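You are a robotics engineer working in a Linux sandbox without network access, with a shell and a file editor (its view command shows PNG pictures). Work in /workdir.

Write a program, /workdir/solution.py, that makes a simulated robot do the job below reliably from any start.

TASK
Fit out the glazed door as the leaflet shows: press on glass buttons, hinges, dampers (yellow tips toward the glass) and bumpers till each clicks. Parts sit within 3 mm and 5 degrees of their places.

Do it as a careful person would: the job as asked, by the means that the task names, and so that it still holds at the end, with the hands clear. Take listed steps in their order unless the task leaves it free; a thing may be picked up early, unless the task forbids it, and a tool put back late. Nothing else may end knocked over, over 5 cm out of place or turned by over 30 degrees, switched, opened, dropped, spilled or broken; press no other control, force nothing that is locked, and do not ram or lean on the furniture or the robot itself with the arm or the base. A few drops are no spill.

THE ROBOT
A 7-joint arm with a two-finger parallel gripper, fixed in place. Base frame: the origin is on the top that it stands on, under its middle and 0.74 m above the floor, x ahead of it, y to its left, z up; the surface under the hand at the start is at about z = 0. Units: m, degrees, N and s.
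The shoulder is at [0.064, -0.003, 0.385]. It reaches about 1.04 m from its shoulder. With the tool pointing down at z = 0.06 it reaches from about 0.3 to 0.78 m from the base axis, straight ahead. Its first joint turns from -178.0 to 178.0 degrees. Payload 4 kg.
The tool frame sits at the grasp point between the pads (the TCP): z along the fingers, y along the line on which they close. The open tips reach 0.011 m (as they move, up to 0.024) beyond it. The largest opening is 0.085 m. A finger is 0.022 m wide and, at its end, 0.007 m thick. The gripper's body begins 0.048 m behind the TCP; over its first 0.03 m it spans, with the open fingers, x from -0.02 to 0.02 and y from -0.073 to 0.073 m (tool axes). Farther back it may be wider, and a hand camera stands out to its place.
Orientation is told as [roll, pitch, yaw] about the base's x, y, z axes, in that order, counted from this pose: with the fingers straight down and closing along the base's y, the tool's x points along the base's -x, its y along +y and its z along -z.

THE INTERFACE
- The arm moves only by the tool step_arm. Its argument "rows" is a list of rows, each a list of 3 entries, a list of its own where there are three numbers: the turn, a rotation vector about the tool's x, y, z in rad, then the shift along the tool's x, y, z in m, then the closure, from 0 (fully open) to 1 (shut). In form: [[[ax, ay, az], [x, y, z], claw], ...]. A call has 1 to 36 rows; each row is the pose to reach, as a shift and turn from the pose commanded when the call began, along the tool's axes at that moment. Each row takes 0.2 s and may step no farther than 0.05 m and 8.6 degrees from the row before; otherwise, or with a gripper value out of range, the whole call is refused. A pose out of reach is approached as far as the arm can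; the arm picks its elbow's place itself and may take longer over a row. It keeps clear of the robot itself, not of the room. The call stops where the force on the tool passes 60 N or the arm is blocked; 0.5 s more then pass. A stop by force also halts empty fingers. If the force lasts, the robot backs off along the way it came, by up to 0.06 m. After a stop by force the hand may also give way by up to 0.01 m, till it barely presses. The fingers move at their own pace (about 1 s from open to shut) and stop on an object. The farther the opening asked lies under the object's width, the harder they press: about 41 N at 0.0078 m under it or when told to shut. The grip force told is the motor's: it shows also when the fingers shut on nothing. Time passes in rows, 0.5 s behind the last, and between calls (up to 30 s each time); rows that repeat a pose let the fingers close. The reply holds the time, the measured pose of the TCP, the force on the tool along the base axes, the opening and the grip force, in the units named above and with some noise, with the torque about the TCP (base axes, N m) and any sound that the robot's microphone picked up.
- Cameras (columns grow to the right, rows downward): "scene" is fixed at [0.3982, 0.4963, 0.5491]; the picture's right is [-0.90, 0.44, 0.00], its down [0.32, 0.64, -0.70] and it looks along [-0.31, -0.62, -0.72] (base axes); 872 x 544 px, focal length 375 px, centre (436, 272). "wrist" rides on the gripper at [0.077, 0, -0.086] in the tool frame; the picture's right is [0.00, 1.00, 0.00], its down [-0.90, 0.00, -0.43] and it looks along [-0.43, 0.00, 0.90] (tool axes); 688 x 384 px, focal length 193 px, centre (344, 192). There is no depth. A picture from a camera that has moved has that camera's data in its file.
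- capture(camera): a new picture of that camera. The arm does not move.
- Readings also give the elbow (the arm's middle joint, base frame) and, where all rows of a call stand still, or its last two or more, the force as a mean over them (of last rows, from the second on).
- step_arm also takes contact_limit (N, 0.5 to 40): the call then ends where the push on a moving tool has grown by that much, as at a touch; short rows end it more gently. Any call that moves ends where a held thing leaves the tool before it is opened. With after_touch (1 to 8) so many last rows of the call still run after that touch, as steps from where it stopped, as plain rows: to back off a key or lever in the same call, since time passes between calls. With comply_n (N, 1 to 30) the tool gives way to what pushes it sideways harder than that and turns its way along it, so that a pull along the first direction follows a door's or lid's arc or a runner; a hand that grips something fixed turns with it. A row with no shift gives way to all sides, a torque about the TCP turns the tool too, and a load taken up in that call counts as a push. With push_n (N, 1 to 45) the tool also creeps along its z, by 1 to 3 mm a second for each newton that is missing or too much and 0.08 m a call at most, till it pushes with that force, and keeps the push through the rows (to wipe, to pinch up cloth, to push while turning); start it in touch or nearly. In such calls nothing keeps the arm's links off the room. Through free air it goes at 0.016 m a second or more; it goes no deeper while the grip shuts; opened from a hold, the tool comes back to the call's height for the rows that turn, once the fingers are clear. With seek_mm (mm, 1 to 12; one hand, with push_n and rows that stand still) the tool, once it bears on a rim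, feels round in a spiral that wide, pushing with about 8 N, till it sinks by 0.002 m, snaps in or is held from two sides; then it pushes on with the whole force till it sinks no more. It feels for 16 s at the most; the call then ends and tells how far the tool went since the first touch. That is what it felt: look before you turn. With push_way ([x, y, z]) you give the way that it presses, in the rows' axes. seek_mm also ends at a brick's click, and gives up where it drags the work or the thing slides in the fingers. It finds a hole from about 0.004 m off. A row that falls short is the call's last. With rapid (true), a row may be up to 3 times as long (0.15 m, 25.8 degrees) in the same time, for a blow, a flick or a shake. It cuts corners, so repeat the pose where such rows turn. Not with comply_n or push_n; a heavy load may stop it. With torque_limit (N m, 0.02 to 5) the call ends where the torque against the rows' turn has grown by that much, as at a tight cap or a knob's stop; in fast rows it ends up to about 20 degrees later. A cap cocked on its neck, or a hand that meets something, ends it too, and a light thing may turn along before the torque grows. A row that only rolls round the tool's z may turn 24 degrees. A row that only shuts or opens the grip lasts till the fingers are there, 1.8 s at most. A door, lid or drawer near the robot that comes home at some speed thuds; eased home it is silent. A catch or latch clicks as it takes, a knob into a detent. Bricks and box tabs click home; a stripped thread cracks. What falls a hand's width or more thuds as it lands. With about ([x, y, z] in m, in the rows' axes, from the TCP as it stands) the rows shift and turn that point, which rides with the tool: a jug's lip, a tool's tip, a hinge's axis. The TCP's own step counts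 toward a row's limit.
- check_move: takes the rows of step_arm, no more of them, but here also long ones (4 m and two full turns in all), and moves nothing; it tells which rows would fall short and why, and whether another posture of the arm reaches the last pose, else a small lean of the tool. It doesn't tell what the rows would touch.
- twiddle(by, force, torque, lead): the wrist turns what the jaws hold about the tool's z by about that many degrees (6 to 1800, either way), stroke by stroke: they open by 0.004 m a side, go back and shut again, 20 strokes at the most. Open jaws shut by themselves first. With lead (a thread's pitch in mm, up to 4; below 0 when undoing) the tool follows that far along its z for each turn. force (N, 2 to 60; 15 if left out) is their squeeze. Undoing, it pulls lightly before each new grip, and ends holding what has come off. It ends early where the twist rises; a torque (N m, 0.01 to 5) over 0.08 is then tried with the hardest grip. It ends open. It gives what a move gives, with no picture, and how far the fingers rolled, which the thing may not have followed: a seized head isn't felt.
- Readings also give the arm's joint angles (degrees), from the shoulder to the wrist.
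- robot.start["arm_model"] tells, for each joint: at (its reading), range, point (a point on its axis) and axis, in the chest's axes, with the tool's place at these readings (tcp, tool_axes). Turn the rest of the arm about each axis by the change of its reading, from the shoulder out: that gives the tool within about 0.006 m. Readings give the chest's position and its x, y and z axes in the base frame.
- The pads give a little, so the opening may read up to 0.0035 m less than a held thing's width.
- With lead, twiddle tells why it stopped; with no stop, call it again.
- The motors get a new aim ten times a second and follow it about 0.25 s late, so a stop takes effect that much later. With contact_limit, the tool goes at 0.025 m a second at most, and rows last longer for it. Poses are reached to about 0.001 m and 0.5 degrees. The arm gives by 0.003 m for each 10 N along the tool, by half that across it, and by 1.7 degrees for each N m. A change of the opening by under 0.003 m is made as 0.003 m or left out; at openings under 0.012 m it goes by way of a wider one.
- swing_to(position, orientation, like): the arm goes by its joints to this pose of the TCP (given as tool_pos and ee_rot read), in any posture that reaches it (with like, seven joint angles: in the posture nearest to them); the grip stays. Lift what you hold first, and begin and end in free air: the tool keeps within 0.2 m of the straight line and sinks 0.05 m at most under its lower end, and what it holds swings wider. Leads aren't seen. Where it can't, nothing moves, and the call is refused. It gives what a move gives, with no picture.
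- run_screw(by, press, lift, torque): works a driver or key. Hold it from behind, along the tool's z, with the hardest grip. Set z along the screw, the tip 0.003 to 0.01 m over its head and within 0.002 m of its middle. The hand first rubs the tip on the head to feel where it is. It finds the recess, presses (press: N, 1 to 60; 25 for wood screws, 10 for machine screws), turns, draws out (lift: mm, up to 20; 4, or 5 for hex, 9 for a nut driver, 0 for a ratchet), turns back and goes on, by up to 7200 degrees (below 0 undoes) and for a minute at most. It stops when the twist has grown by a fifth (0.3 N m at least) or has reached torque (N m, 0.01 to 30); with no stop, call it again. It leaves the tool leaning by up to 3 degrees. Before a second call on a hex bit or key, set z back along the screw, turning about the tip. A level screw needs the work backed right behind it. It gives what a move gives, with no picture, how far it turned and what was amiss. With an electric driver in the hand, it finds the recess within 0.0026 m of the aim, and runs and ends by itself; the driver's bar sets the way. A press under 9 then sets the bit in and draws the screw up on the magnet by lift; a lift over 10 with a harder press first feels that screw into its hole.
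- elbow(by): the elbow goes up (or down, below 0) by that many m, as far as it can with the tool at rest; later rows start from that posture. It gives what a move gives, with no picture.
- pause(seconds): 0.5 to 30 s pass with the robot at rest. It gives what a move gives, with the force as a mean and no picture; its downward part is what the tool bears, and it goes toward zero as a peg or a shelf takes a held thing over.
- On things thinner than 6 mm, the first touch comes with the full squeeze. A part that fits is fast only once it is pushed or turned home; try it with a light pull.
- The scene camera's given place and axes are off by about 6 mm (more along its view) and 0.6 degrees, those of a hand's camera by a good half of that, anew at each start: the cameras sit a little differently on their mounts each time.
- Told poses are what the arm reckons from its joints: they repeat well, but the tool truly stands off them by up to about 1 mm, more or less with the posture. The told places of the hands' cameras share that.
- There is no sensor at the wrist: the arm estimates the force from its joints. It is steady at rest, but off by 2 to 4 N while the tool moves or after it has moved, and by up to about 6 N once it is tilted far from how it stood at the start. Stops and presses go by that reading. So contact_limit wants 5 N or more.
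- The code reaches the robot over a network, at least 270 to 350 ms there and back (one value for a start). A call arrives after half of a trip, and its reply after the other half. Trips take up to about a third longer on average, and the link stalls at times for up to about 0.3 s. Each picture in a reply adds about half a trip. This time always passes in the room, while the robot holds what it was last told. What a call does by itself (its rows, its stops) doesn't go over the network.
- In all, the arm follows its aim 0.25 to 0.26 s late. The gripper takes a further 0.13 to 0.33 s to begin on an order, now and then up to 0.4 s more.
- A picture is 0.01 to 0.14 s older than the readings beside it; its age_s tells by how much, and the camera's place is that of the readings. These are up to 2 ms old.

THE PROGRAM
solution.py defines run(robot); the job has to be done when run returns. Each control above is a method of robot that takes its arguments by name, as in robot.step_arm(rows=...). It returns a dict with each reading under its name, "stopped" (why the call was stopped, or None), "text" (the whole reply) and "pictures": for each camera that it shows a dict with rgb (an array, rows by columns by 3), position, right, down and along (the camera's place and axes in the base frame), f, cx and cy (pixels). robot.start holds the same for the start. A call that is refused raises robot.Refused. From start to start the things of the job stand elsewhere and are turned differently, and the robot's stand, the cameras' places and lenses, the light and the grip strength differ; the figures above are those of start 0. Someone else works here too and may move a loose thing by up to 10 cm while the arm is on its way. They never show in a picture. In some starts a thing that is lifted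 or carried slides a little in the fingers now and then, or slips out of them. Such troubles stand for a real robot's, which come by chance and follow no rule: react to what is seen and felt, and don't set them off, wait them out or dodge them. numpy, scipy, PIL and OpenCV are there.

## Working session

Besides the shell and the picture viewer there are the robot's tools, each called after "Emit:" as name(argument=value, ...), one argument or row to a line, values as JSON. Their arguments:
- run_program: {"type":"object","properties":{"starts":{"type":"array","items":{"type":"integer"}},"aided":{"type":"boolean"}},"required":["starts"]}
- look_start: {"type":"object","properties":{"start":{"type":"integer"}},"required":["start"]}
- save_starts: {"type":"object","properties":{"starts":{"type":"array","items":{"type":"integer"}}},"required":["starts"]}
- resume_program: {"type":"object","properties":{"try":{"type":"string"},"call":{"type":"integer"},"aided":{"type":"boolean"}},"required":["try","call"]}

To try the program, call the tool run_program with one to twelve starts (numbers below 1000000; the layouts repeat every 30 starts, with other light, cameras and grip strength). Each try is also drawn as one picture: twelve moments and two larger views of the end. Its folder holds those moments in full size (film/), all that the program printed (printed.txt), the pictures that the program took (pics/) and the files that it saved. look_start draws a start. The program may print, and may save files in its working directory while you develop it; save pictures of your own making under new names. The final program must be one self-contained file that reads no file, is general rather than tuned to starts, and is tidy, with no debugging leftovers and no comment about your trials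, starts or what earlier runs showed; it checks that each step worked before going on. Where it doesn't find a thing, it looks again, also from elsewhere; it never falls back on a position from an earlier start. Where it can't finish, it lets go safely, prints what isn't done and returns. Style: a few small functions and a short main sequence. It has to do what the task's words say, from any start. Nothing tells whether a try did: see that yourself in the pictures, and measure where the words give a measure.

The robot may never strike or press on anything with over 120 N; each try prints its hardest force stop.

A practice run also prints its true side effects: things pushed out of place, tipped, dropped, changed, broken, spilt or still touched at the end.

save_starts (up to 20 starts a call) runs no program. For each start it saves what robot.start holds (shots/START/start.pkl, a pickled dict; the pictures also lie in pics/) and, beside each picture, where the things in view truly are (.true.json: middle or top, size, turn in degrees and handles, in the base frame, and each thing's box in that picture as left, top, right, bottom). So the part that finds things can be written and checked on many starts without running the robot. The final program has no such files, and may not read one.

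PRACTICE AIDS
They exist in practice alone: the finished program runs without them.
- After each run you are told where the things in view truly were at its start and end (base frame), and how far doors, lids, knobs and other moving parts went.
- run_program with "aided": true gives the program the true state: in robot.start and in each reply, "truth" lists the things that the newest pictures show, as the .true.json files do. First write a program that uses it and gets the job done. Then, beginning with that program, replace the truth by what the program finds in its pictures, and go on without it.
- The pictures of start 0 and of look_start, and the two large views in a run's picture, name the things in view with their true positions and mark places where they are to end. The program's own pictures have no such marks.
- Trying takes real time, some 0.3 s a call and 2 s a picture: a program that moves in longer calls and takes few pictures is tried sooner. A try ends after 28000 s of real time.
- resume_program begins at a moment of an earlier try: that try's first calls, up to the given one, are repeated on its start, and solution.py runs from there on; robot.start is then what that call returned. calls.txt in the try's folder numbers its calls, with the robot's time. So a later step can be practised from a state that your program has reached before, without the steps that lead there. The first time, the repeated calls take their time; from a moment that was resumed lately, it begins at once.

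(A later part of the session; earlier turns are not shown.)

```bash
cd /workdir; cat src/d_parts.py src/e_look.py
```

```text
# ---------------------------------------------------------------- the parts' shapes

WHITE, RED, YELLOW, GREY, STEEL, DARK, WOOD, GREEN = np.array([
    (-0.5, 0, 2.5), (8, -8, 0), (1, 1, -2), (-5, 0, 5), (-2, -1, 3.5), (-2, -2, 1), (3, 3, -4.5), (-6, 6, 0)], np.float32)
FREE, LYING, FLAT = (0.01, 0.01, 0.01, 0.3, 0.3, 0.3), (0.01, 0.01, 2e-4, 0.005, 0.005, 0.3), (0.01, 0.01, 1e-5, 1e-5, 1e-5, 0.3)


def slab(x, y, z):
    return np.array(list(product(x, y, z)), float)


def lathe(*profile):
    """The corners of a round solid about z, from pairs of radius and height."""
    around = np.radians(np.arange(0, 360, 15))
    return np.array([(r * np.cos(a), r * np.sin(a), z) for r, z in profile for a in around])


class Shape:
    """The edges of a few convex solids, each given by its corners in millimetres and by the way
    in which its colour differs from what is around it."""

    def __init__(self, *solids, spacing=3):
        edges, self.planes = [], []
        for index, (corners, paint) in enumerate(solids):
            hull = ConvexHull(corners * MM)
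            self.planes.append(np.unique(hull.equations.round(6), axis=0))
            for face, k in product(range(hull.nsimplex), range(3)):
                normals = hull.equations[[face, hull.neighbors[face, k]], :3]
                a, b = hull.points[np.delete(hull.simplices[face], k)]
                if face < hull.neighbors[face, k] and angle(*normals) > 1:
                    count = int(np.ceil(distance(a, b) / (spacing * MM)))
                    edges += [(a + (b - a) * (n + 0.5) / count, (b - a) / count, normals, paint, index) for n in range(count)]
        self.points, self.runs, self.normals, self.paints, self.owners = map(np.array, zip(*edges))
        self.sharp = angle(self.normals[:, 0], self.normals[:, 1]) > 48
        self.corners = np.concatenate([corners for corners, _ in solids]) * MM
        self.sunk = -1
        self.blocks = [box(*zip(corners.min(0), corners.max(0))) for corners, _ in solids]
        self.middle = (self.corners.min(0) + self.corners.max(0)) / 2

    def seated(self):
        """The shape without what lies below its seat."""
        shape = copy(self)
        shape.sunk = -0.1 * MM
        return shape

    def boxes(self, pose):
        return [(pose @ place, half) for place, half in self.blocks]

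    def outline(self, view, pose):
        """The visible edges: their places, outward directions in the picture, weights, and expected steps in tone."""
        rays = origin(inverse(pose) @ view.pose) - self.points
        facing = (self.normals * rays[:, None]).sum(-1) > 0
        shown = np.flatnonzero(((facing[:, 0] != facing[:, 1]) | facing[:, 0] & self.sharp) & (self.points[:, 2] > self.sunk))
        points, rays, paints = self.points[shown], unit(rays[shown]), self.paints[shown]
        keep, alone = np.ones((2, len(shown)), bool)
        for index, planes in enumerate(self.planes):
            rate = rays @ planes[:, :3].T + 1e-9
            reach = -(points @ planes[:, :3].T + planes[:, 3] - 2e-5) / rate
            near, far = np.where(rate < 0, reach, -9).max(1), np.where(rate > 0, reach, 9).min(1)
            meets = (near < far) & (self.owners[shown] != index)
            keep &= ~(meets & (far > 0.3 * MM))
            alone &= ~(meets & (paints == self.paints[self.owners == index][0]).all(1))
        shown, alone = shown[keep], alone[keep]
        points, normals, facing = self.points[shown], self.normals[shown], facing[shown]
        crease = facing.all(1, keepdims=True)
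        across = normals[:, 1] + np.where(crease, -1, 1) * normals[:, 0]
        pixels = view.project(carry(pose, np.array([points, points + self.runs[shown], points + across * MM])))
        along = pixels[1] - pixels[0]
        outward = unit(along[:, ::-1] * (1, -1))
        outward *= np.sign((outward * (pixels[2] - pixels[0])).sum(1, keepdims=True))
        light = np.clip(normals @ pose[2, :3], 0, 1) * facing
        shading = light[:, :1] - light[:, 1:]
        weights = np.linalg.norm(along, axis=1) * (np.where(alone & ~crease[:, 0], 0.6, 0.06) + 0.6 * np.abs(shading[:, 0]))
        return carry(pose, points), outward, weights, np.where(crease, 1.5 * shading, self.paints[shown] * alone[:, None])


def contrast(tones, paints):
    """How much each spot looks like the expected edge, from the tones on its four sides: up to one, and zero by chance."""
    step = tones[0] - tones[1]
    across, along = (step ** 2).sum(-1), ((tones[2] - tones[3]) ** 2).sum(-1)
    return 0.85 * (across - along) / (across + along + 0.01) + 0.15 * np.tanh((step * paints).sum(-1))


def evidence(views, shape, pose, offsets, span):
    """How well the shape's edges fit the pictures, for each offset of the pose; span is the edges' blur in pixels."""
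    total, weight = 0, 1e-6
    for view in views:
        points, outward, weights, paints = shape.outline(view, pose)
        every = slice(None, None, 1 + len(points) // 60 if len(offsets) > 1 else 1)
        pixels, outward = view.project(points[every] + offsets[:, None]), outward[every] * span
        along = outward[:, ::-1] * (1, -1)
        tones = sample(view.blurred(span), pixels + np.array([-outward, outward, -along, along])[:, None])
        seen = weights[every] / weights[every].sum() * (np.minimum(tones[0, ..., 3], tones[1, ..., 3]) > 0.95)
        total = total + (seen * contrast(tones[..., :3], paints[every])).sum(-1)
        weight = weight + np.maximum(seen.sum(-1), 0.75)
    return total / weight


def refine(views, shape, pose, spread=FREE, axes=np.eye(4), reaches=(5, 4, 3, 2, 2, 1.5, 1.5)):
    """Moves the pose till its edges lie on those in the pictures. The spread tells how freely it may
    shift along and turn about the given axes."""
    moves, gone = np.diag(spread), np.zeros(6)
    for reach in reaches:
        pivot = pose @ shift(shape.middle)
        pivot[:3, :3] = axes[:3, :3]
        trials = pivot @ nudge(moves * 1e-3) @ inverse(pivot)
        steps = np.arange(-reach, reach + 0.1, 0.25)
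        rates, misses, trust = [], [], []
        for view in views:
            points, outward, weights, paints = shape.outline(view, pose)
            pixels = view.project(points)
            line = pixels + np.r_[steps, steps[-1] + 0.25 * np.arange(1, 7)][:, None, None] * outward - 0.75 * outward
            values = sample(view.linear, line)
            level = values[..., :3].mean(0) + 6
            change = (values[:-6, :, :3] - values[6:, :, :3]) / level
            strength = np.linalg.norm(change, axis=-1) + 0.5 * (change * paints).sum(-1)
            strength = np.maximum(strength, 0) * (np.minimum(values[:-6, :, 3], values[6:, :, 3]) > 0.95)
            best = (strength * np.exp(-(steps[:, None] / reach) ** 2)).argmax(0)
            peak = strength ** 4 * (np.abs(steps[:, None] - steps[best]) < 0.8) + 1e-12
            strength = strength[best, np.arange(len(best))]
            misses.append(steps @ peak / peak.sum(0))
            rates.append(((view.project(carry(trials, points)) - pixels) * outward).sum(-1).T * 1e3)
            trust.append(weights * strength ** 2 / (strength ** 2 + 0.02) * 0.5)
        rates, misses, trust = (np.concatenate(each) for each in (rates, misses, trust))
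        step = np.zeros(6)
        for _ in range(4):
            weighted = rates.T * trust / (1 + ((misses - rates @ step) / (0.35 * reach)) ** 2)
            step = np.linalg.solve(weighted @ rates + np.eye(6), weighted @ misses - gone)
        gone = gone + step
        pose = pivot @ nudge(step @ moves) @ inverse(pivot) @ pose
    return pose


def rests(*pairs):
    """The ways in which a part can lie, from pairs of pitch and roll; upright comes first."""
    return np.array([turn("x", pitch) @ turn("y", roll) for pitch, roll in pairs])


def pinch(width, along, height, axes=np.eye(4)):
    """A way to hold a part: the width across the axes' x, and the patch between these spans of y and z."""
    return Pinch(width * MM, carry(axes, np.stack(grid([0], np.linspace(*along, 3), np.linspace(*height, 9)), -1) * MM), axes)


Pinch = namedtuple("Pinch", "width patch axes")
Kind = namedtuple("Kind", "name shape round rests mark trust pinches depth slack press glides")
Part = namedtuple("Part", "kind pose score")

WING = [(31, 5), (31, 14), (28, 17), (10, 18.5), (16, -3)]
BUTTON = Kind(
    "glass button", Shape((lathe((13, 0), (13, 8), (10, 10)), WHITE), (lathe((2.5, -10), (2.5, 0)), WHITE)),
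    round=True, rests=rests((0, 0), (44, 0), (90, 0), (180, 0)), mark=(WHITE, 0.012, (0, 0, 8)), trust=0.55,
    pinches=[pinch(26, (0, 0), (0, 8)), pinch(20, (0, 0), (-2, 2), turn("y", 90))],
    depth=0.010, slack=0.0045, press=(0, (0, 0, 10)), glides=(0, 0))
BUMPER = Kind(
    "bumper", Shape((lathe((7, 0), (7, 6), (4.5, 9)), RED), (lathe((3.1, -9), (3.9, -8), (3.9, 0)), RED), spacing=1.5),
    round=True, rests=rests((0, 0), (71, 0), (90, 0), (134, 0), (180, 0)), mark=(RED, 0.007, (0, 0, 1)), trust=0.45,
    pinches=[pinch(14, (0, 0), (0, 6)), pinch(18, (0, 0), (-2.5, 2.5), turn("y", 90))],
    depth=0.009, slack=0.0045, press=(0, (0, 0, 9)), glides=(0, 0))
DAMPER = Kind(
    "damper", Shape((slab((-10.5, 10.5), (-19, 19), (0, 12)), GREY),
                    *[(slab((side * 8.5, side * 10.5), (-17, 17), (-7, 0)), GREY) for side in (-1, 1)],
                    (carry(turn("x", -90), lathe((4.7, 19), (4.7, 29.6))) + (0, 0, 8), YELLOW)),
    round=False, rests=rests((0, 0), (18, 0), (-18, 0), (0, 90), (0, -90), (90, 0), (0, 180)),
    mark=(YELLOW, 0.005, (0, 25, 8)), trust=0.42,
    pinches=[pinch(22, (-7, 7), (0, 12)), pinch(49, (-4, 4), (4, 12), shift(0, 0.0053, 0) @ turn("z", 90))],
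    depth=0.007, slack=0, press=(0, (0, 0, 13)), glides=(0, 0.003, -0.003, 0.006, -0.006))
HINGE = Kind(
    "hinge", Shape((lathe((17.4, -12), (17.4, 1)), STEEL), (slab((-8, 8), (-80.5, -24.5), (4, 18)), STEEL),
                   (slab((-3.5, 3.5), (-59.3, -36.3), (18, 18.05)), DARK),
                   *[(np.array([(side * x, y, z) for x, y in WING for z in (0, 1.5)]), STEEL) for side in (-1, 1)]),
    round=False, rests=rests((13, 0), (0, 0), (25, 0), (13, 25), (13, -25), (180, 0)), mark=(STEEL, 0.016, (0, 4, 0)), trust=0.4,
    pinches=[pinch(16, (-43, -29), (4, 18))], depth=0.012, slack=0, press=(0.038, (0, 6, 1.5)), glides=(0, 0))
SEATS = ([(BUTTON, shift(x, y, 0)) for x, y in BUTTON_HOLES] + [(HINGE, shift(x, y, 0)) for x, y in CUP_HOLES]
         + [(DAMPER, shift(x, y - 0.0518, 0.018)) for x, y in CUP_HOLES] + [(BUMPER, shift(x, y, 0)) for x, y in BUMPER_HOLES])
DOOR = Shape((slab((-190, 190), (-140, 140), (-19, 0)), GREEN), spacing=4)
PEG_BLOCK = Shape((slab((-55, 55), (-80, 80), (0, 18)), WOOD), spacing=8)
HINGE_BOARD = Shape((slab((-75, 75), (-110, 110), (0, 8)), WOOD), (slab((-70, 70), (-85, -65), (8, 24)), RED), spacing=8)


# ---------------------------------------------------------------- finding things

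def floor_height(points, boxes):
    """The height of the highest low box under each point."""
    height = np.full(points.shape[:-1], -0.01)
    for pose, half in boxes:
        top = pose[2, 3] + half[2]
        if top < 0.045:
            over = (np.abs((points - origin(pose)) @ pose[:3, :2]) < half[:2]).all(-1)
            height = np.where(over, np.maximum(height, top), height)
    return height


def views_of(views, point, count):
    """The views that show the point best."""
    around = point + np.array([(0.02, 0, 0), (-0.02, 0, 0), (0, 0.02, 0), (0, -0.02, 0), (0, 0, 0)])
    rank = [(1 - sample(view.free, view.project(around)).mean() + distance(origin(view.pose), point), k)
            for k, view in enumerate(views) if sample(view.free, view.project(point)) > 0.5]
    return [views[k] for _, k in sorted(rank)[:count]]


def blobs(view, flatten, paint):
    """How much each spot of the flattened view has more of the paint than the ring around it."""
    blurred, seen = cv2.split(cv2.GaussianBlur(flatten(np.dstack([view.tone @ paint, view.free])), (0, 0), 1.3))
    ring = [np.roll(np.where(seen > 0.98, blurred, -9), np.round([7 * np.cos(a), 7 * np.sin(a)]).astype(int), (0, 1))
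            for a in np.radians(np.arange(0, 360, 30))]
    ring = np.sort(ring, 0)
    return (blurred - ring[-3]) * (seen > 0.98) * (ring[3] > -9)


def tangles(view, flatten):
    """How densely edges run in all directions round each spot of the flattened view; bare steel has no steady colour."""
    x, y = (cv2.Sobel(view.blurred(1.2)[..., :3], -1, *order) / 8 for order in ((1, 0), (0, 1)))
    moments = np.dstack([(x * x).sum(-1), (y * y).sum(-1), (x * y).sum(-1)])
    moments *= (cv2.erode(view.free, np.ones((7, 7)), borderValue=0) / (moments[..., 0] + moments[..., 1] + 0.005))[..., None]
    xx, yy, xy = cv2.split(cv2.GaussianBlur(flatten(cv2.GaussianBlur(moments, (0, 0), 2)), (0, 0), 2.8))
    return xx + yy - np.hypot(xx - yy, 2 * xy)


def seeds(view, kind, boxes):
    """Places in the view that look like the kind's mark, and how strongly."""
    paint, radius, _ = kind.mark
    cell, level = radius / 3, shift(*view.ground(view.centre, 0.015))
    flatten = partial(view.flat, frame=level, size=(0.7, 0.7), cell=cell)
    strength = tangles(view, flatten) if kind is HINGE else blobs(view, flatten, paint)
    rows, columns = np.nonzero((strength > 0.25) & (strength == ndimage.maximum_filter(strength, 7)))
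    pixels = view.project(carry(level, (np.c_[columns, rows, 0 * rows] - (len(strength) // 2, len(strength) // 2, 0)) * cell))
    places = view.ground(pixels, 0.012 + floor_height(view.ground(pixels, 0.025), boxes)[:, None])
    return [(value, place) for value, place in zip(strength[rows, columns], places)
            if distance(place, origin(view.pose)) < 0.42]


def starting_poses(views, shape, guesses, offsets, span, count):
    """The guesses that fit the views best, each moved by its best offset."""
    scores = np.array([evidence(views, shape, guess, offsets, span) for guess in guesses])
    return [shift(offsets[scores[k].argmax()]) @ guesses[k] for k in np.argsort(-scores.max(1))[:count]]


def match(views, shape, pose):
    return evidence(views, shape, pose, np.zeros((1, 3)), 1.2)[0]


def hues(views, pose, corners):
    """By how much red exceeds green, and green blue, at these corners in each view."""
    tones = np.array([sample(view.tone, view.project(carry(pose, corners * MM))) for view in views])
    return tones[..., 0] - tones[..., 1], tones[..., 1] - tones[..., 2]


def tip_shown(views, pose):
    """How much of the tip of a damper in this pose is yellow."""
    _, yellow = hues(views, pose, carry(turn("x", -90), lathe((3.3, 21), (3.3, 28))) + (0, 0, 8))
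    return ramp(yellow, 0.4, 0.7).mean()


def head_shown(views, pose):
    """How much of the head of a bumper in this pose is reddish brown."""
    red, yellow = hues(views, pose, lathe((5, 1), (5, 6)))
    return (ramp(red, 0.05, 0.25) * ramp(yellow, 0.9, 0.6)).mean()


def face_shown(views, pose):
    """How well the upper face of a button in this pose is as it should be: plain, or with the peg on it."""
    upright = pose[2, 2] > 0
    points = carry(pose, np.stack(grid(*[np.linspace(-4, 4, 7)] * 2, 10 if upright else -2), -1) * MM)
    tones = [sample(view.tone, view.project(points))[:, 1].reshape(7, 7) for view in views]
    rough = np.median([np.hypot(*np.gradient(tone)).max() for tone in tones])
    return 1 if abs(pose[2, 2]) < 0.9 else ramp(rough, 0.08, 0.03) if upright else ramp(rough, 0.03, 0.08)


def rate(views, kind, pose, boxes):
    """How well a part in this pose explains the views, less what speaks against it; an upright peg may be in a hole."""
    def sunk(corners):
        return max(0, -clearance(carry(pose, corners), 0, boxes) - 0.0025)

    shape, doubt = kind.shape, 40 * sunk(kind.shape.corners)
    if kind.round and pose[2, 2] > 0.97 and pose[2, 3] > 0.012 and doubt > 0.1:
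        shape, doubt = shape.seated(), 0.1 + 40 * sunk(shape.corners[shape.corners[:, 2] >= 0])
    shown = {BUTTON.name: face_shown, DAMPER.name: tip_shown, BUMPER.name: head_shown}.get(kind.name, lambda *_: 1)
    return match(views, shape, pose) * (0.5 + 0.5 * shown(views, pose)) - doubt


def fit_part(views, kind, place, boxes, hint=None):
    """The part of that kind whose mark is near the place. With a hint of its pose the views are close ones,
    which may show it in a pose that is not a rest."""
    shape, yaws = kind.shape, turn("z", np.arange(0, 360, 30 if kind.round else 15))
    turned = [rest[None] if kind.round and abs(rest[2, 2]) > 0.99 else yaws @ rest for rest in kind.rests]
    reach, count = (0.022, 9) if kind is HINGE else (0.007, 5)
    floors = floor_height(place + np.stack(grid(*[(-0.015, 0, 0.015)] * 2, [0]), -1), boxes)
    heights = np.unique(np.r_[floors, max(floors.max() - kind.depth * kind.round, floors.min())].round(3))
    starts = []
    for guesses, levels in product(turned, [heights] if hint is None else heights):
        offsets = np.stack(grid(*[np.linspace(-reach, reach, count)] * 2, levels), -1)
        guesses = shift(place) @ guesses @ shift(-np.array(kind.mark[2]) * MM)
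        guesses[:, 2, 3] -= carry(guesses, shape.corners)[..., 2].min(1)
        starts += starting_poses(views, shape, guesses, offsets, *(2, 1) if hint is None else (3, 2))
    poses = [refine(views, shape, pose, LYING) for pose in starts]
    parts = sorted((Part(kind, pose, rate(views, kind, pose, boxes)) for pose in poses), key=lambda part: -part.score)
    if hint is not None:
        poses = [refine(views, shape, pose) for pose in [hint] + [part.pose for part in parts[:5]]]
        parts += [Part(kind, pose, rate(views, kind, pose, boxes) - 0.04) for pose in poses]
    return max(parts, key=lambda part: part.score)


def sure(part):
    return part.score > part.kind.trust


def middle(part):
    return origin(part.pose @ shift(part.kind.shape.middle))


def mark(part):
    return origin(part.pose @ shift(np.array(part.kind.mark[2]) * MM))


def settled(part):
    """The part, stood quite straight where it is nearly so."""
    if part.kind is HINGE or abs(part.pose[2, 2]) < np.cos(np.radians(9)):
        return part
    straighten = spin(np.cross(part.pose[:3, 2], UP * np.sign(part.pose[2, 2])))
    pivot = shift(origin(part.pose @ shift(part.kind.pinches[0].patch.mean(0))))
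    return part._replace(pose=pivot @ straighten @ inverse(pivot) @ part.pose)


def touches(part, points, margin):
    return clearance(np.reshape(points, (-1, 3)), margin, part.kind.shape.boxes(part.pose)) < 0


def overlaps(part, others):
    return any(touches(other, [mark(part), middle(part)], 0.002) for other in others)


def find_parts(views, kind, wanted, boxes, known, allowed):
    """The likely parts of that kind in the views, the surest first, leaving out those that are known."""
    tried, parts = [], []
    for _, place in sorted((seed for view in views for seed in seeds(view, kind, boxes)), key=lambda seed: -seed[0]):
        found = [part for part in parts if sure(part)]
        if len(tried) >= 25 or len(found) >= wanted:
            break
        showing = views_of(views, place, 2)
        if (showing and allowed(place) and not any(touches(part, place, 0.005) for part in found + known)
                and all(distance(place[:2], other[:2]) > kind.mark[1] + 0.004 for other in tried)):
            tried.append(place)
            parts.append(fit_part(showing, kind, place, boxes))
    parts = sorted((part for part in parts if part.score > 0.7 * kind.trust), key=lambda part: -part.score)
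    return [part for k, part in enumerate(parts) if not overlaps(part, parts[:k] + known)]


def find_board(views, shape, near):
    """The pose of a board that lies near the given pose."""
    offsets = np.stack(grid(*[np.arange(-0.11, 0.111, 0.0055)] * 2, [0]), -1)
    views = [view for view in views if distance(origin(view.pose)[:2], origin(near)[:2]) < 0.3] or views
    starts = starting_poses(views, shape, near @ turn("z", np.arange(-32, 33, 4)), offsets, 4, 4)
    return max((refine(views, shape, pose, FLAT) for pose in starts), key=lambda pose: match(views, shape, pose))


# ---------------------------------------------------------------- looking

CLOSE_SPOTS = [(0.06, 0.06, 0.055), (0.06, -0.06, 0.055), (-0.015, 0, 0.055)]
DOOR_LOOKS = [((0.13, -0.08, 0), (0, -1), 0), ((0.15, 0.07, 0), (1, 0), 0), ((0, 0.04, 0.08), (0, 1), 0),
              ((-0.15, 0.07, 0), (-1, 1), 15), ((-0.13, -0.08, 0), (0, 1), 30)]


def attitudes(leans, yaw_step):
    """Hand orientations that lean by the given angles in all directions, and each one's lean."""
    lean, toward, yaw = grid(leans, np.arange(0, 360, 45), np.arange(0, 360, yaw_step))
    keep = (lean > 0) | (toward == 0)
    lean, toward, yaw = lean[keep], toward[keep], yaw[keep]
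    return turn("z", toward) @ turn("y", lean) @ turn("z", yaw - toward) @ DOWN, lean


class Bench:
    """What is known of the door and the things around it, and the ways to look at them."""

    def __init__(self, arm):
        self.arm, self.mount, self.door, self.lookout, self.skew = arm, np.zeros(6), None, None, None
        self.leaflet, self.boards, self.loose, self.done, self.bad_grasps = shift(0, 0.18, -DOOR_TOP), [], [], [], []

    def on_table(self, x, y):
        """The pose on the table at these door coordinates."""
        return self.door @ shift(x, y, -DOOR_TOP)

    def floors(self):
        return door_boxes(self.door, self.leaflet) + self.boards

    def fitted(self):
        return [Part(kind, self.door @ seat, 1) for kind, seat in self.done]

    def known(self):
        return [part for part in self.loose if sure(part)] + self.fitted()

    def boxes(self, room=0):
        """All that is in the way, with so much room kept beside the jig and the boards."""
        parts = [each for part in self.known() for each in part.kind.shape.boxes(part.pose)]
        return grown(self.floors(), np.array([room, room, 0])) + grown(parts, 0.001)

    def picture(self):
        picture = self.arm.robot.capture(camera="wrist")["pictures"]["wrist"]
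        return View(picture, self.mount, self.arm.pose, self.arm.width)

    def plan_look(self, target, spots, heading=None, leans=(0, 15, 30, 45)):
        """A way for the hand to have the target at each of the spots of its own frame in turn."""
        turned, lean = attitudes(leans, 20)
        back = np.array([0, 0.025, 0.05])
        paths = shift(target) @ turned[:, None, None] @ shift(0, 0, -back)[:, None] @ shift(-np.array(spots))
        cost = lean[:, None] / 20 + back * 40
        if heading is not None:
            cost = cost + angle(turned[:, :3, 0], heading)[:, None] / 20
        return self.arm.choose(paths.reshape(-1, len(spots), 4, 4), cost.ravel(), OPEN, grown(self.boxes() + STAND, 0.015))

    def pictures(self, way):
        self.arm.travel(way, self.boxes())
        if self.arm.closure:
            self.arm.grip(OPEN)
        views = []
        for pose in way.poses:
            self.arm.move(pose, rest=2)
            views.append(self.picture())
        return views

    def look(self, *aim):
        return self.pictures(self.plan_look(*aim))

    def find_door(self):
        """Finds the door from above, then gauges it and the hand's camera by the door's small holes."""
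        start = self.arm.robot.start["pictures"]
        far, near = [View(start["scene"]), View(start["wrist"], hand=self.arm.pose)], []
        for height in (0.15, 0.24, 0.2):
            try:
                self.door = spot_door(far + near)
                near += self.look(origin(self.door), [(0.02, 0, height)], -self.door[:3, 1])
                self.door = spot_door(near)
                for place, heading, lean in DOOR_LOOKS:
                    near += self.look(origin(self.door @ shift(*place)), [(0.05, 0, height - 0.1)],
                                      self.door[:3, :2] @ heading, range(lean, 50, 15))
                door, mount = gauge_door(near, self.door, 0.014)
                for view in near:
                    view.pose = view.told @ nudge(mount)
                self.door, self.mount = gauge_door(near, door, 0.003)
                self.leaflet = spot_leaflet(near, self.door)
                self.lookout = self.plan_look(origin(self.door), [(0.02, 0, 0.15)], -self.door[:3, 1])
                self.skew = inverse(find_board(self.pictures(self.lookout), DOOR, self.door)) @ self.door
                return
            except Trouble as trouble:
                print(f"Looking again: {trouble}.")
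        raise Trouble("the door was not found")

    def follow_door(self):
        """Keeps track of the door, which may shift under a push, by its outline from one and the same viewpoint."""
        self.door = find_board(self.pictures(self.lookout), DOOR, self.door) @ self.skew

    def within(self, points, everywhere):
        """Which points are on the open bench: beside the jig, or anywhere that a part may fall."""
        x, y, _ = np.moveaxis(carry(inverse(self.door), points.reshape(-1, 3)), -1, 0)
        inside = (np.abs(x) < 0.68 + 0.06 * everywhere) & (y > -0.38 - 0.1 * everywhere) & (y < 0.26 + 0.04 * everywhere)
        return inside & ((np.abs(x) > 0.212) | (y < -0.212) | everywhere) & (distance(points[..., :2], (0.06, 0)) > 0.09)

    def scan(self, wanted, reach):
        """Pictures that between them show all of the bench that is wanted, from no farther than the reach."""
        cells, views = origin(self.on_table(*grid(np.arange(-0.72, 0.73, 0.04), np.arange(-0.46, 0.3, 0.04)))), []
        cells = cells[wanted(cells) & (distance(cells, 0) < 0.86) & (clearance(cells[:, None] + 0.08 * UP, 0, STAND) > 0)]
        while len(cells):
            crowd = (distance(cells[:, None], cells) < 0.13).sum(1)
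            target = cells[np.argmax(crowd - 25 * distance(cells[:, :2], self.arm.pose[:2, 3]))]
            left = distance(cells, target) > 0.06
            try:
                views += self.look(target, [(0.08, 0, reach - 0.19)])
                clear = cv2.erode(views[-1].free, np.ones((31, 31)), borderValue=0)
                left &= (sample(clear, views[-1].project(cells)) < 1) | (distance(cells, origin(views[-1].pose)) > reach)
            except Trouble:
                pass
            cells = cells[left]
        return views

    def survey(self, everywhere):
        """Finds the boards and the loose parts."""
        allowed = partial(self.within, everywhere=everywhere)
        views = self.scan(allowed, 0.35)
        self.boards, self.loose = [], []
        for shape, x in ((PEG_BLOCK, 0.325), (HINGE_BOARD, -0.335)):
            self.boards += grown(shape.boxes(find_board(views, shape, self.on_table(x, -0.075))), np.array([0.001, 0.001, 0]))
        for kind in (BUTTON, DAMPER, HINGE, BUMPER):
            wanted = sum(each is kind for each, _ in SEATS) - sum(each is kind for each, _ in self.done)
            self.loose += find_parts(views, kind, wanted, self.floors(), self.known(), allowed) if wanted else []

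    def search(self, kind, centre):
        """Likely parts of that kind in ever wider rings round the centre."""
        def ring(points, inner, outer):
            span = distance(points[..., :2], centre[:2])
            return self.within(points, True) & (span >= inner) & (span < outer)

        views = []
        for inner, outer in ((0, 0.13), (0.13, 0.26)):
            views += self.scan(partial(ring, inner=inner, outer=outer), 0.32)
            yield from find_parts(views, kind, 1, self.floors(), self.known(), partial(ring, inner=0, outer=outer + 0.04))[:2]

    def guesses(self, kind):
        """Where to look for a part: where one was last seen, round about there, and at last anywhere."""
        for part in [part for part in self.loose if part.kind is kind][:4]:
            yield part
            if sure(part):
                yield from self.search(kind, middle(part))
        self.survey(True)
        yield from [part for part in self.loose if part.kind is kind][:4]

    def examine(self, guess):
        """The part at or near the guess, as seen from close by; the guess leaves the list of loose parts."""
        try:
            views = self.look(middle(guess), CLOSE_SPOTS)
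        except Trouble:
            return guess._replace(score=0)
        self.loose = [part for part in self.loose if part is not guess]
        found = find_parts(views, guess.kind, 1, self.floors(), self.known(),
                           lambda place: distance(place[:2], middle(guess)[:2]) < 0.06)
        guess = next(filter(sure, found), guess)
        return fit_part(views, guess.kind, mark(guess), self.floors(), guess.pose)

    def locate(self, kind):
        """A loose part of that kind: the first that is plainly one, else the likeliest."""
        seen = []
        for guess in self.guesses(kind):
            if sure(guess) or not overlaps(guess, seen + self.known()):
                part = self.examine(guess)
                seen += [] if overlaps(part, self.fitted()) else [part]
                if any(map(sure, seen)):
                    break
        best = max(seen, key=lambda part: part.score, default=None)
        if best is None or best.score < 0.7 * kind.trust:
            raise Trouble(f"no {kind.name} was found")
        self.loose = [part for part in self.loose if not overlaps(part, [best])]
        return settled(best)
```

```bash
cd /workdir; cat src/f_job.py
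```

```text
# ---------------------------------------------------------------- planning a move

Target = namedtuple("Target", "goals floor depth slack")
Plan = namedtuple("Plan", "cost pinch grip pick target")
NO_PLAN = Plan(np.inf, None, None, None, None)
PLAY = 0.011


def lean_of(hands):
    return angle(hands[..., :3, 2], -UP)


def lean_costs(hands):
    return np.where(lean_of(hands) < 88, (lean_of(hands) / 45) ** 2, np.inf)


def raised(poses, height):
    return shift(0, 0, height) @ poses


def backed(poses, length=0.045):
    return poses @ shift(0, 0, -length)


def twins(kind, pose):
    """The poses in which the part looks the same as in this one."""
    if not kind.round:
        return pose[None]
    level = np.degrees(np.arctan2(-pose[2, 0], pose[2, 1])) if abs(pose[2, 2]) < 0.999 else 0
    return pose @ turn("z", level + np.arange(0, 360, 15))


def slants(part, pinch):
    """Poses from which closing fingers bring the part into line, and what each costs."""
    if part.kind.round:
        return twins(part.kind, part.pose), 0
    steps, pivot = np.array([0, -1, 1, -2, 2]), shift(pinch.patch.mean(0) - origin(pinch.axes)) @ pinch.axes
    return part.pose @ pivot @ turn("y", steps * min(10, 0.2 / pinch.width)) @ inverse(pivot), 0.7 * steps ** 2


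def hand_turns(kind, pinch):
    """The hand's orientations in a part's frame that close across the pinch."""
    lean, flip = grid(np.arange(-180, 180, 5), [90] if kind.round else [90, 270])
    return shift(-origin(pinch.axes)) @ pinch.axes @ turn("x", lean) @ turn("z", flip) @ DOWN


def fingertips(pinch):
    """The corners of the fingertips, from shut on the pinch to slightly open."""
    return np.stack(grid((-0.011, 0.011), np.outer((-1, 1), pinch.width / 2 + np.array([0, PLAY / 2 + 0.0075])), 0), -1)


def lifts(pinch, grips, target):
    """How high above each goal the part is when the fingers of each grip meet the floor."""
    lowest = (carry(grips, fingertips(pinch)) @ target.goals[:, 2, :3].T).min(-2) + target.goals[:, 2, 3]
    return np.maximum(target.floor + MM - lowest, 0)


def place_pads(pinch, turned, starts, target, boxes, firmness):
    """For a hand so turned in the part's frame: the best grip, its cost, and which of the starts it suits.
    A grip is the firmer, the deeper the pinch lies between the pads."""
    across, deep = grid(np.arange(-10.5, 11, 0.75) * MM, np.arange(-1, 13, 0.5) * MM)
    grips = shift(pinch.patch.mean(0)) @ turned @ shift(across, 0, deep)
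    x, _, z = np.moveaxis(carry(inverse(grips), pinch.patch), -1, 0) / MM
    firm, lift = (ramp(np.abs(x), 11.5, 9) * ramp(z, 0.5, -7.5)).mean(1), lifts(pinch, grips, target).min(1)
    free = clearance(carry(starts, carry(grips, fingertips(pinch))[:, None]), 0.0011, boxes) > 0
    costs = 5 * (1 - firm) ** 2 + 20 * np.abs(across) + 25 * np.abs(deep - 0.006) + 1e4 * lift ** 2
    costs[(firm < firmness) | (lift > target.slack) | ~free.any(1)] = np.inf
    k = np.argmin(costs - 0.3 * free.mean(1))
    return grips[k], costs[k], free[k]


def way_down(bench, pinch, grip, target):
    """The best way to lower a part so gripped to one of the goals: from afar, just above, down, and away again.
    Where the fingers would meet the floor first, the part may be let go higher by up to the slack."""
    hands, lift = target.goals @ grip, lifts(pinch, grip, target)
    low, high = raised(hands, lift), raised(hands, np.maximum(target.depth, lift) + 0.005)
    return bench.arm.choose(np.stack([backed(high), high, low, backed(low)], 1),
                            np.where(lift <= target.slack, lean_costs(hands), np.inf), pinch.width + PLAY, bench.boxes())


def way_up(arm, pinch, grasps, costs, boxes):
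    """The best way to one of the grasps: from afar, down, lifted, and away again."""
    lifted = raised(grasps, 0.014)
    return arm.choose(np.stack([backed(grasps), grasps, lifted, backed(lifted)], 1), costs, pinch.width + PLAY, boxes)


def plan_move(bench, part, pinch, target, room, firmness):
    """The best grip for taking the part to the target, with the way to pick it."""
    turned, (starts, extra) = hand_turns(part.kind, pinch), slants(part, pinch)
    pick_costs, place_costs = lean_costs(starts @ turned[:, None]) + extra, lean_costs(target.goals @ turned[:, None])
    for bad in bench.bad_grasps:
        likeness = np.abs((starts @ turned[:, None] * bad)[..., :3, :3].sum(-2)).min(-1)
        pick_costs[likeness > np.cos(np.radians(12))] = np.inf
    bounds, best = pick_costs.min(1) + place_costs.min(1), NO_PLAN
    near = [each for each in bench.boxes(room) if clearance(middle(part)[None], 0.06, [each]) < 0]
    for k in np.argsort(bounds):
        if bounds[k] + 1 >= best.cost:
            break
        upright = np.isfinite(pick_costs[k])
        grip, cost, free = place_pads(pinch, turned[k], starts[upright], target, near, firmness)
        if cost + bounds[k] + 0.5 < best.cost:
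            cost += way_down(bench, pinch, grip, target).cost
            if cost + pick_costs[k].min() < best.cost:
                way = way_up(bench.arm, pinch, starts[upright][free] @ grip, pick_costs[k][upright][free], bench.boxes(room))
                best = min(best, Plan(cost + way.cost, pinch, grip, way, target), key=lambda plan: plan.cost)
    return best


def openness(spots, walls):
    """How well each spot suits a part: clear of the walls, and where the arm reaches with ease."""
    return np.minimum(clearance(spots[:, None], 0, walls + STAND), 0.11) - 0.3 * np.abs(distance(spots, 0) - 0.53)


def table_targets(bench, part, pinch, tilts):
    """Targets on open spots of the table, with the part tilted about the pinch by each of the angles."""
    shape, spots = part.kind.shape, origin(bench.on_table(*grid(np.arange(-0.56, 0.57, 0.04), np.arange(-0.3, 0.1, 0.04))))
    merit = openness(spots + 0.01 * UP, bench.boxes()[1:]) - 0.05 * distance(spots, middle(part))
    spots = spots[np.argsort(-merit)[[0, 3, 8]]]
    places = (shift(spots)[:, None] @ turn("z", bearing(spots)[:, None] + np.arange(0, 360, 30))).reshape(-1, 4, 4)
    for tilt in tilts:
        goals = places @ turn("x", tilt) @ inverse(pinch.axes) @ shift(origin(pinch.axes) - shape.middle)
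        goals[:, 2, 3] += spots[0, 2] - carry(goals, shape.corners)[..., 2].min(1)
        yield Target(goals, spots[0, 2], 0.012, 0.007)


def plans(bench, part, seat):
    """Plans for the part, the safest first: straight to the seat, or to the open table, so near to upright that
    it can be taken anew there."""
    for firmness in (0.45, 0.25):
        yield from (plan_move(bench, part, part.kind.pinches[0], seat, room, firmness) for room in (0.005, 0.0025))
        for tilts, pinch in product(((0, 20, -20), (40, -40, -60, 60, -75, 90)), part.kind.pinches):
            for target in table_targets(bench, part, pinch, tilts):
                yield plan_move(bench, part, pinch, target, 0.0025, firmness)


def plan_drag(bench, part):
    """A way for the shut fingers to draw the part toward open space: from afar, above it, on its top, and along."""
    line = middle(part) + np.arange(0.03, -0.01, -MM)[:, None] * UP
    top = line[np.argmax(clearance(line[:, None], 0, part.kind.shape.boxes(part.pose)) < 0)]
    corners = carry(part.pose, part.kind.shape.corners)
    walls = [(pose, half) for pose, half in bench.boxes() if pose[2, 3] + half[2] > corners[:, 2].min() + 0.005]
    heading, length = grid(np.arange(0, 360, 15), (0.012, 0.025, 0.05, 0.09))
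    steps = origin(turn("z", heading) @ shift(length, 0, 0))
    gaps = clearance(corners + np.linspace(0, steps, 7)[..., None, :], 0, walls + STAND)
    costs = 5 * length - 100 * openness(middle(part) + steps, walls)
    costs[gaps.min(0) < np.minimum(gaps[0], 0.002) - MM] = np.inf
    turned, lean = attitudes((0, 15, 30), 15)
    ends = np.stack(grid((-0.008, 0, 0.008), (-0.005, 0, 0.005), 0), -1)
    hands = combine(shift(top) @ turned, shift(-ends))
    rise = hands[:, 2, 3] - top[2] - np.abs(hands[:, 2, :2]) @ (0.008, 0.005)
    effort = lean.repeat(len(ends)) / 15 + np.tile(100 * distance(ends, 0), len(turned))
    hands, effort = hands[rise > -1e-5], effort[rise > -1e-5]
    for k in np.argsort(costs)[:min(20, np.isfinite(costs).sum())]:
        above, on = raised(hands, 0.008), raised(hands, -0.003)
        paths = np.stack([backed(above), above, on, shift(steps[k] / 2) @ on, shift(steps[k]) @ on], 1)
        way = bench.arm.choose(paths, effort, 0, bench.boxes(MM))
        if way.poses is not None:
            return way
    raise Trouble(f"the {part.kind.name} cannot be gripped where it lies")


# ---------------------------------------------------------------- handling

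def still_there(view, part):
    offsets = np.stack(grid(*[np.arange(-2, 3) * MM] * 2, [0]), -1)
    return evidence([view], part.kind.shape, part.pose, offsets, 1.2).max() > 0.55 * part.score


def pick(bench, part, plan):
    """Takes the part, if it is still there, and lifts it."""
    arm, kind, width, (near, grasp, lifted, away) = bench.arm, part.kind, plan.pinch.width, plan.pick.poses
    arm.grip(width + PLAY)
    arm.travel(plan.pick, bench.boxes() + kind.shape.boxes(part.pose))
    arm.move(near, rest=2)
    if not still_there(bench.picture(), part):
        raise Trouble(f"the {kind.name} is no longer where it was")
    if arm.move(grasp, contact_limit=9):
        arm.settle(grasp)
        arm.grip(0)
    if not width - 0.0035 < arm.width < width + 0.0045:
        let_go(arm, width)
        bench.bad_grasps.append(grasp)
        raise Trouble(f"the fingers did not get hold of the {kind.name}")
    arm.load = carry(inverse(plan.grip), kind.shape.corners[::3])
    arm.move(lifted, pace=0.007)
    arm.move(away, pace=0.015)


def let_go(arm, width, **options):
    """Opens the fingers a little wider than the width and draws the hand back."""
    arm.load = NOTHING
    arm.grip(width + PLAY, **options)
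    arm.move(raised(backed(arm.pose), 0.003), pace=0.015)


def lower(arm, high, low):
    """Goes to the high pose, then gently down to the low one or till something is touched."""
    arm.move(high)
    arm.settle(high)
    arm.move(low, pace=0.002, contact_limit=6)


def push_home(arm, forces):
    """Pushes down ever harder; tells whether it clicked."""
    clicks = arm.clicks
    for force in forces:
        if arm.clicks == clicks:
            arm.stay(5, **arm.downward(force))
    return arm.clicks > clicks


def insert(arm, kind, seat, way, grip):
    """Lowers the held part into its seat, feeling for it where it bears on the rim, and pushes it.
    The fingers open while they still push, lest they draw the part out again."""
    def on_rim():
        return (arm.pose @ inverse(grip))[2, 3] - seat[2, 3] > kind.depth - 0.0025 and arm.clicks == clicks

    clicks, (far, high, low, _) = arm.clicks, way.poses
    for count, glide in enumerate(kind.glides):
        lower(arm, *shift(seat[:3, 1] * glide) @ np.array([high, low]))
        for options in ({}, {"seek_mm": 5 if count else 2.5}):
            if on_rim():
                arm.stay(5, **arm.downward(14), **options)
        if arm.clicks > clicks or not on_rim() and (push_home(arm, (22,) if kind.round else (22, 32)) or kind is not DAMPER):
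            return let_go(arm, arm.width, **arm.downward(8))
        arm.move(raised(arm.pose, kind.depth + 0.005))
    arm.move(far)
    raise Trouble(f"the {kind.name} did not go in")


def inspect(bench, kind, seat):
    """The part that is at or near the seat."""
    views, shape = bench.look(origin(seat @ shift(kind.shape.middle)), CLOSE_SPOTS), kind.shape.seated()
    offsets = np.stack(grid(*[np.arange(-4, 5) * 2 * MM] * 2, np.arange(0, 5) * 2 * MM), -1)
    pose = refine(views, shape, starting_poses(views, shape, [seat], offsets, 2, 1)[0], (0.01, 0.01, 0.01, 0.1, 0.1, 0.1))
    return Part(kind, pose, match(views, shape, pose))


def press(bench, kind, seat):
    """Presses the part in that seat with the fingertips till it clicks; tells whether the part was there."""
    arm, part, (opening, point) = bench.arm, inspect(bench, kind, seat), kind.press
    if part.score < 0.6 * kind.trust or distance(origin(part.pose)[:2], origin(seat)[:2]) > 0.0035:
        return False
    hands = combine(twins(kind, part.pose) @ shift(np.array(point) * MM), hand_turns(kind, kind.pinches[0]))
    hands = hands[lean_of(hands) < 65]
    above = raised(hands @ shift(0.011 * np.clip(hands[:, 2, 0] / 0.15, -1, 1), 0, 0), 0.005)
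    way = arm.choose(np.stack([backed(above), above], 1), 2 * lean_costs(hands), opening, bench.boxes())
    arm.travel(way, bench.boxes() + kind.shape.boxes(part.pose))
    arm.grip(opening)
    clicks = arm.clicks
    lower(arm, way.poses[1], raised(way.poses[1], -0.005))
    if arm.clicks == clicks:
        push_home(arm, (22, 32, 42))
    arm.move(way.poses[1])
    arm.move(way.poses[0])
    return True


def secure(bench):
    """Presses the fitted parts again, the latest first, till any that was heard to pop out has clicked anew."""
    arm = bench.arm
    for kind, seat in bench.done[::-1]:
        if arm.clicks - arm.pops < len(bench.done):
            press(bench, kind, bench.door @ seat)
    arm.pops = arm.clicks - len(bench.done)


def drag(bench, part):
    """Draws a part that cannot be gripped toward open space; returns where it should then be."""
    arm, way = bench.arm, plan_drag(bench, part)
    _, above, on, _, end = way.poses
    arm.grip(0)
    arm.travel(way, bench.boxes() + part.kind.shape.boxes(part.pose))
    lower(arm, above, raised(on, -0.002))
    arm.move(end @ inverse(on) @ arm.pose, pace=0.004, contact_limit=12)
    arm.move(backed(raised(arm.pose, 0.01)), pace=0.015)
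    return end @ inverse(on) @ part.pose


def put_back(bench, plan):
    """Lays the held part down where it was taken from or, failing that, right below."""
    arm = bench.arm
    try:
        arm.travel(plan.pick._replace(poses=plan.pick.poses[::-1]), bench.boxes())
        lower(arm, plan.pick.poses[2], plan.pick.poses[1])
    except Dropped:
        raise
    except Trouble:
        arm.move(raised(arm.pose, -arm.pose[2, 3]), pace=0.005, contact_limit=6)
    let_go(arm, arm.width)


# ---------------------------------------------------------------- the job

def deliver(bench, kind, plan, seat):
    """Carries the held part to the plan's target. Returns None when it has clicked at the seat, else its new pose."""
    arm, way = bench.arm, way_down(bench, plan.pinch, plan.grip, plan.target)
    arm.travel(way, bench.boxes())
    if plan.target.floor < bench.door[2, 3]:
        lower(arm, *way.poses[1:3])
        let_go(arm, arm.width)
        return way.poses[2] @ inverse(plan.grip)
    clicks, pops = arm.clicks, arm.pops
    insert(arm, kind, bench.door @ seat, way, plan.grip)
    if arm.clicks > clicks and arm.pops == pops:
        return None
    bench.follow_door()
    return None if press(bench, kind, bench.door @ seat) and arm.clicks > clicks else bench.door @ seat


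def attempt(bench, part, seat):
    """Takes the part to its seat, or to a better place for that; tells whether it has clicked at the seat."""
    arm, kind, pose = bench.arm, part.kind, part.pose
    target = Target(twins(kind, bench.door @ seat), bench.door[2, 3], kind.depth, kind.slack)
    plan = next((plan for plan in plans(bench, part, target) if plan is not NO_PLAN), None)
    try:
        try:
            if plan is None:
                bench.bad_grasps.clear()
                pose = drag(bench, part)
                return False
            pick(bench, part, plan)
            bench.bad_grasps.clear()
            pose = deliver(bench, kind, plan, seat)
        finally:
            if len(arm.load):
                put_back(bench, plan)
    except Dropped:
        arm.grip(0.02)
        pose = shift(*arm.pose[:2, 3], floor_height(origin(arm.pose), bench.floors()) + 0.01) @ shift(-kind.shape.middle)
        raise
    finally:
        if pose is not None:
            bench.loose.insert(0, Part(kind, pose, 1))
    return pose is None


def install(bench, kind, seat):
    """Fits one part of that kind at the seat, starting over after each mishap."""
    count = len(bench.done)
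    for _ in range(12):
        try:
            if len(bench.done) == count and attempt(bench, bench.locate(kind), seat):
                bench.done.append((kind, seat))
            if len(bench.done) > count:
                secure(bench)
                return bench.follow_door()
        except Trouble as trouble:
            print(f"Trying again with a {kind.name}: {trouble}.")
    raise Trouble(f"a {kind.name} could not be fitted")


def run(robot):
    bench = Bench(Arm(robot))
    try:
        bench.find_door()
        bench.survey(False)
        for kind, seat in SEATS:
            install(bench, kind, seat)
    except Trouble as trouble:
        print(f"Stopped: {trouble}. Not fitted: {', '.join(kind.name for kind, _ in SEATS[len(bench.done):])}.")
```

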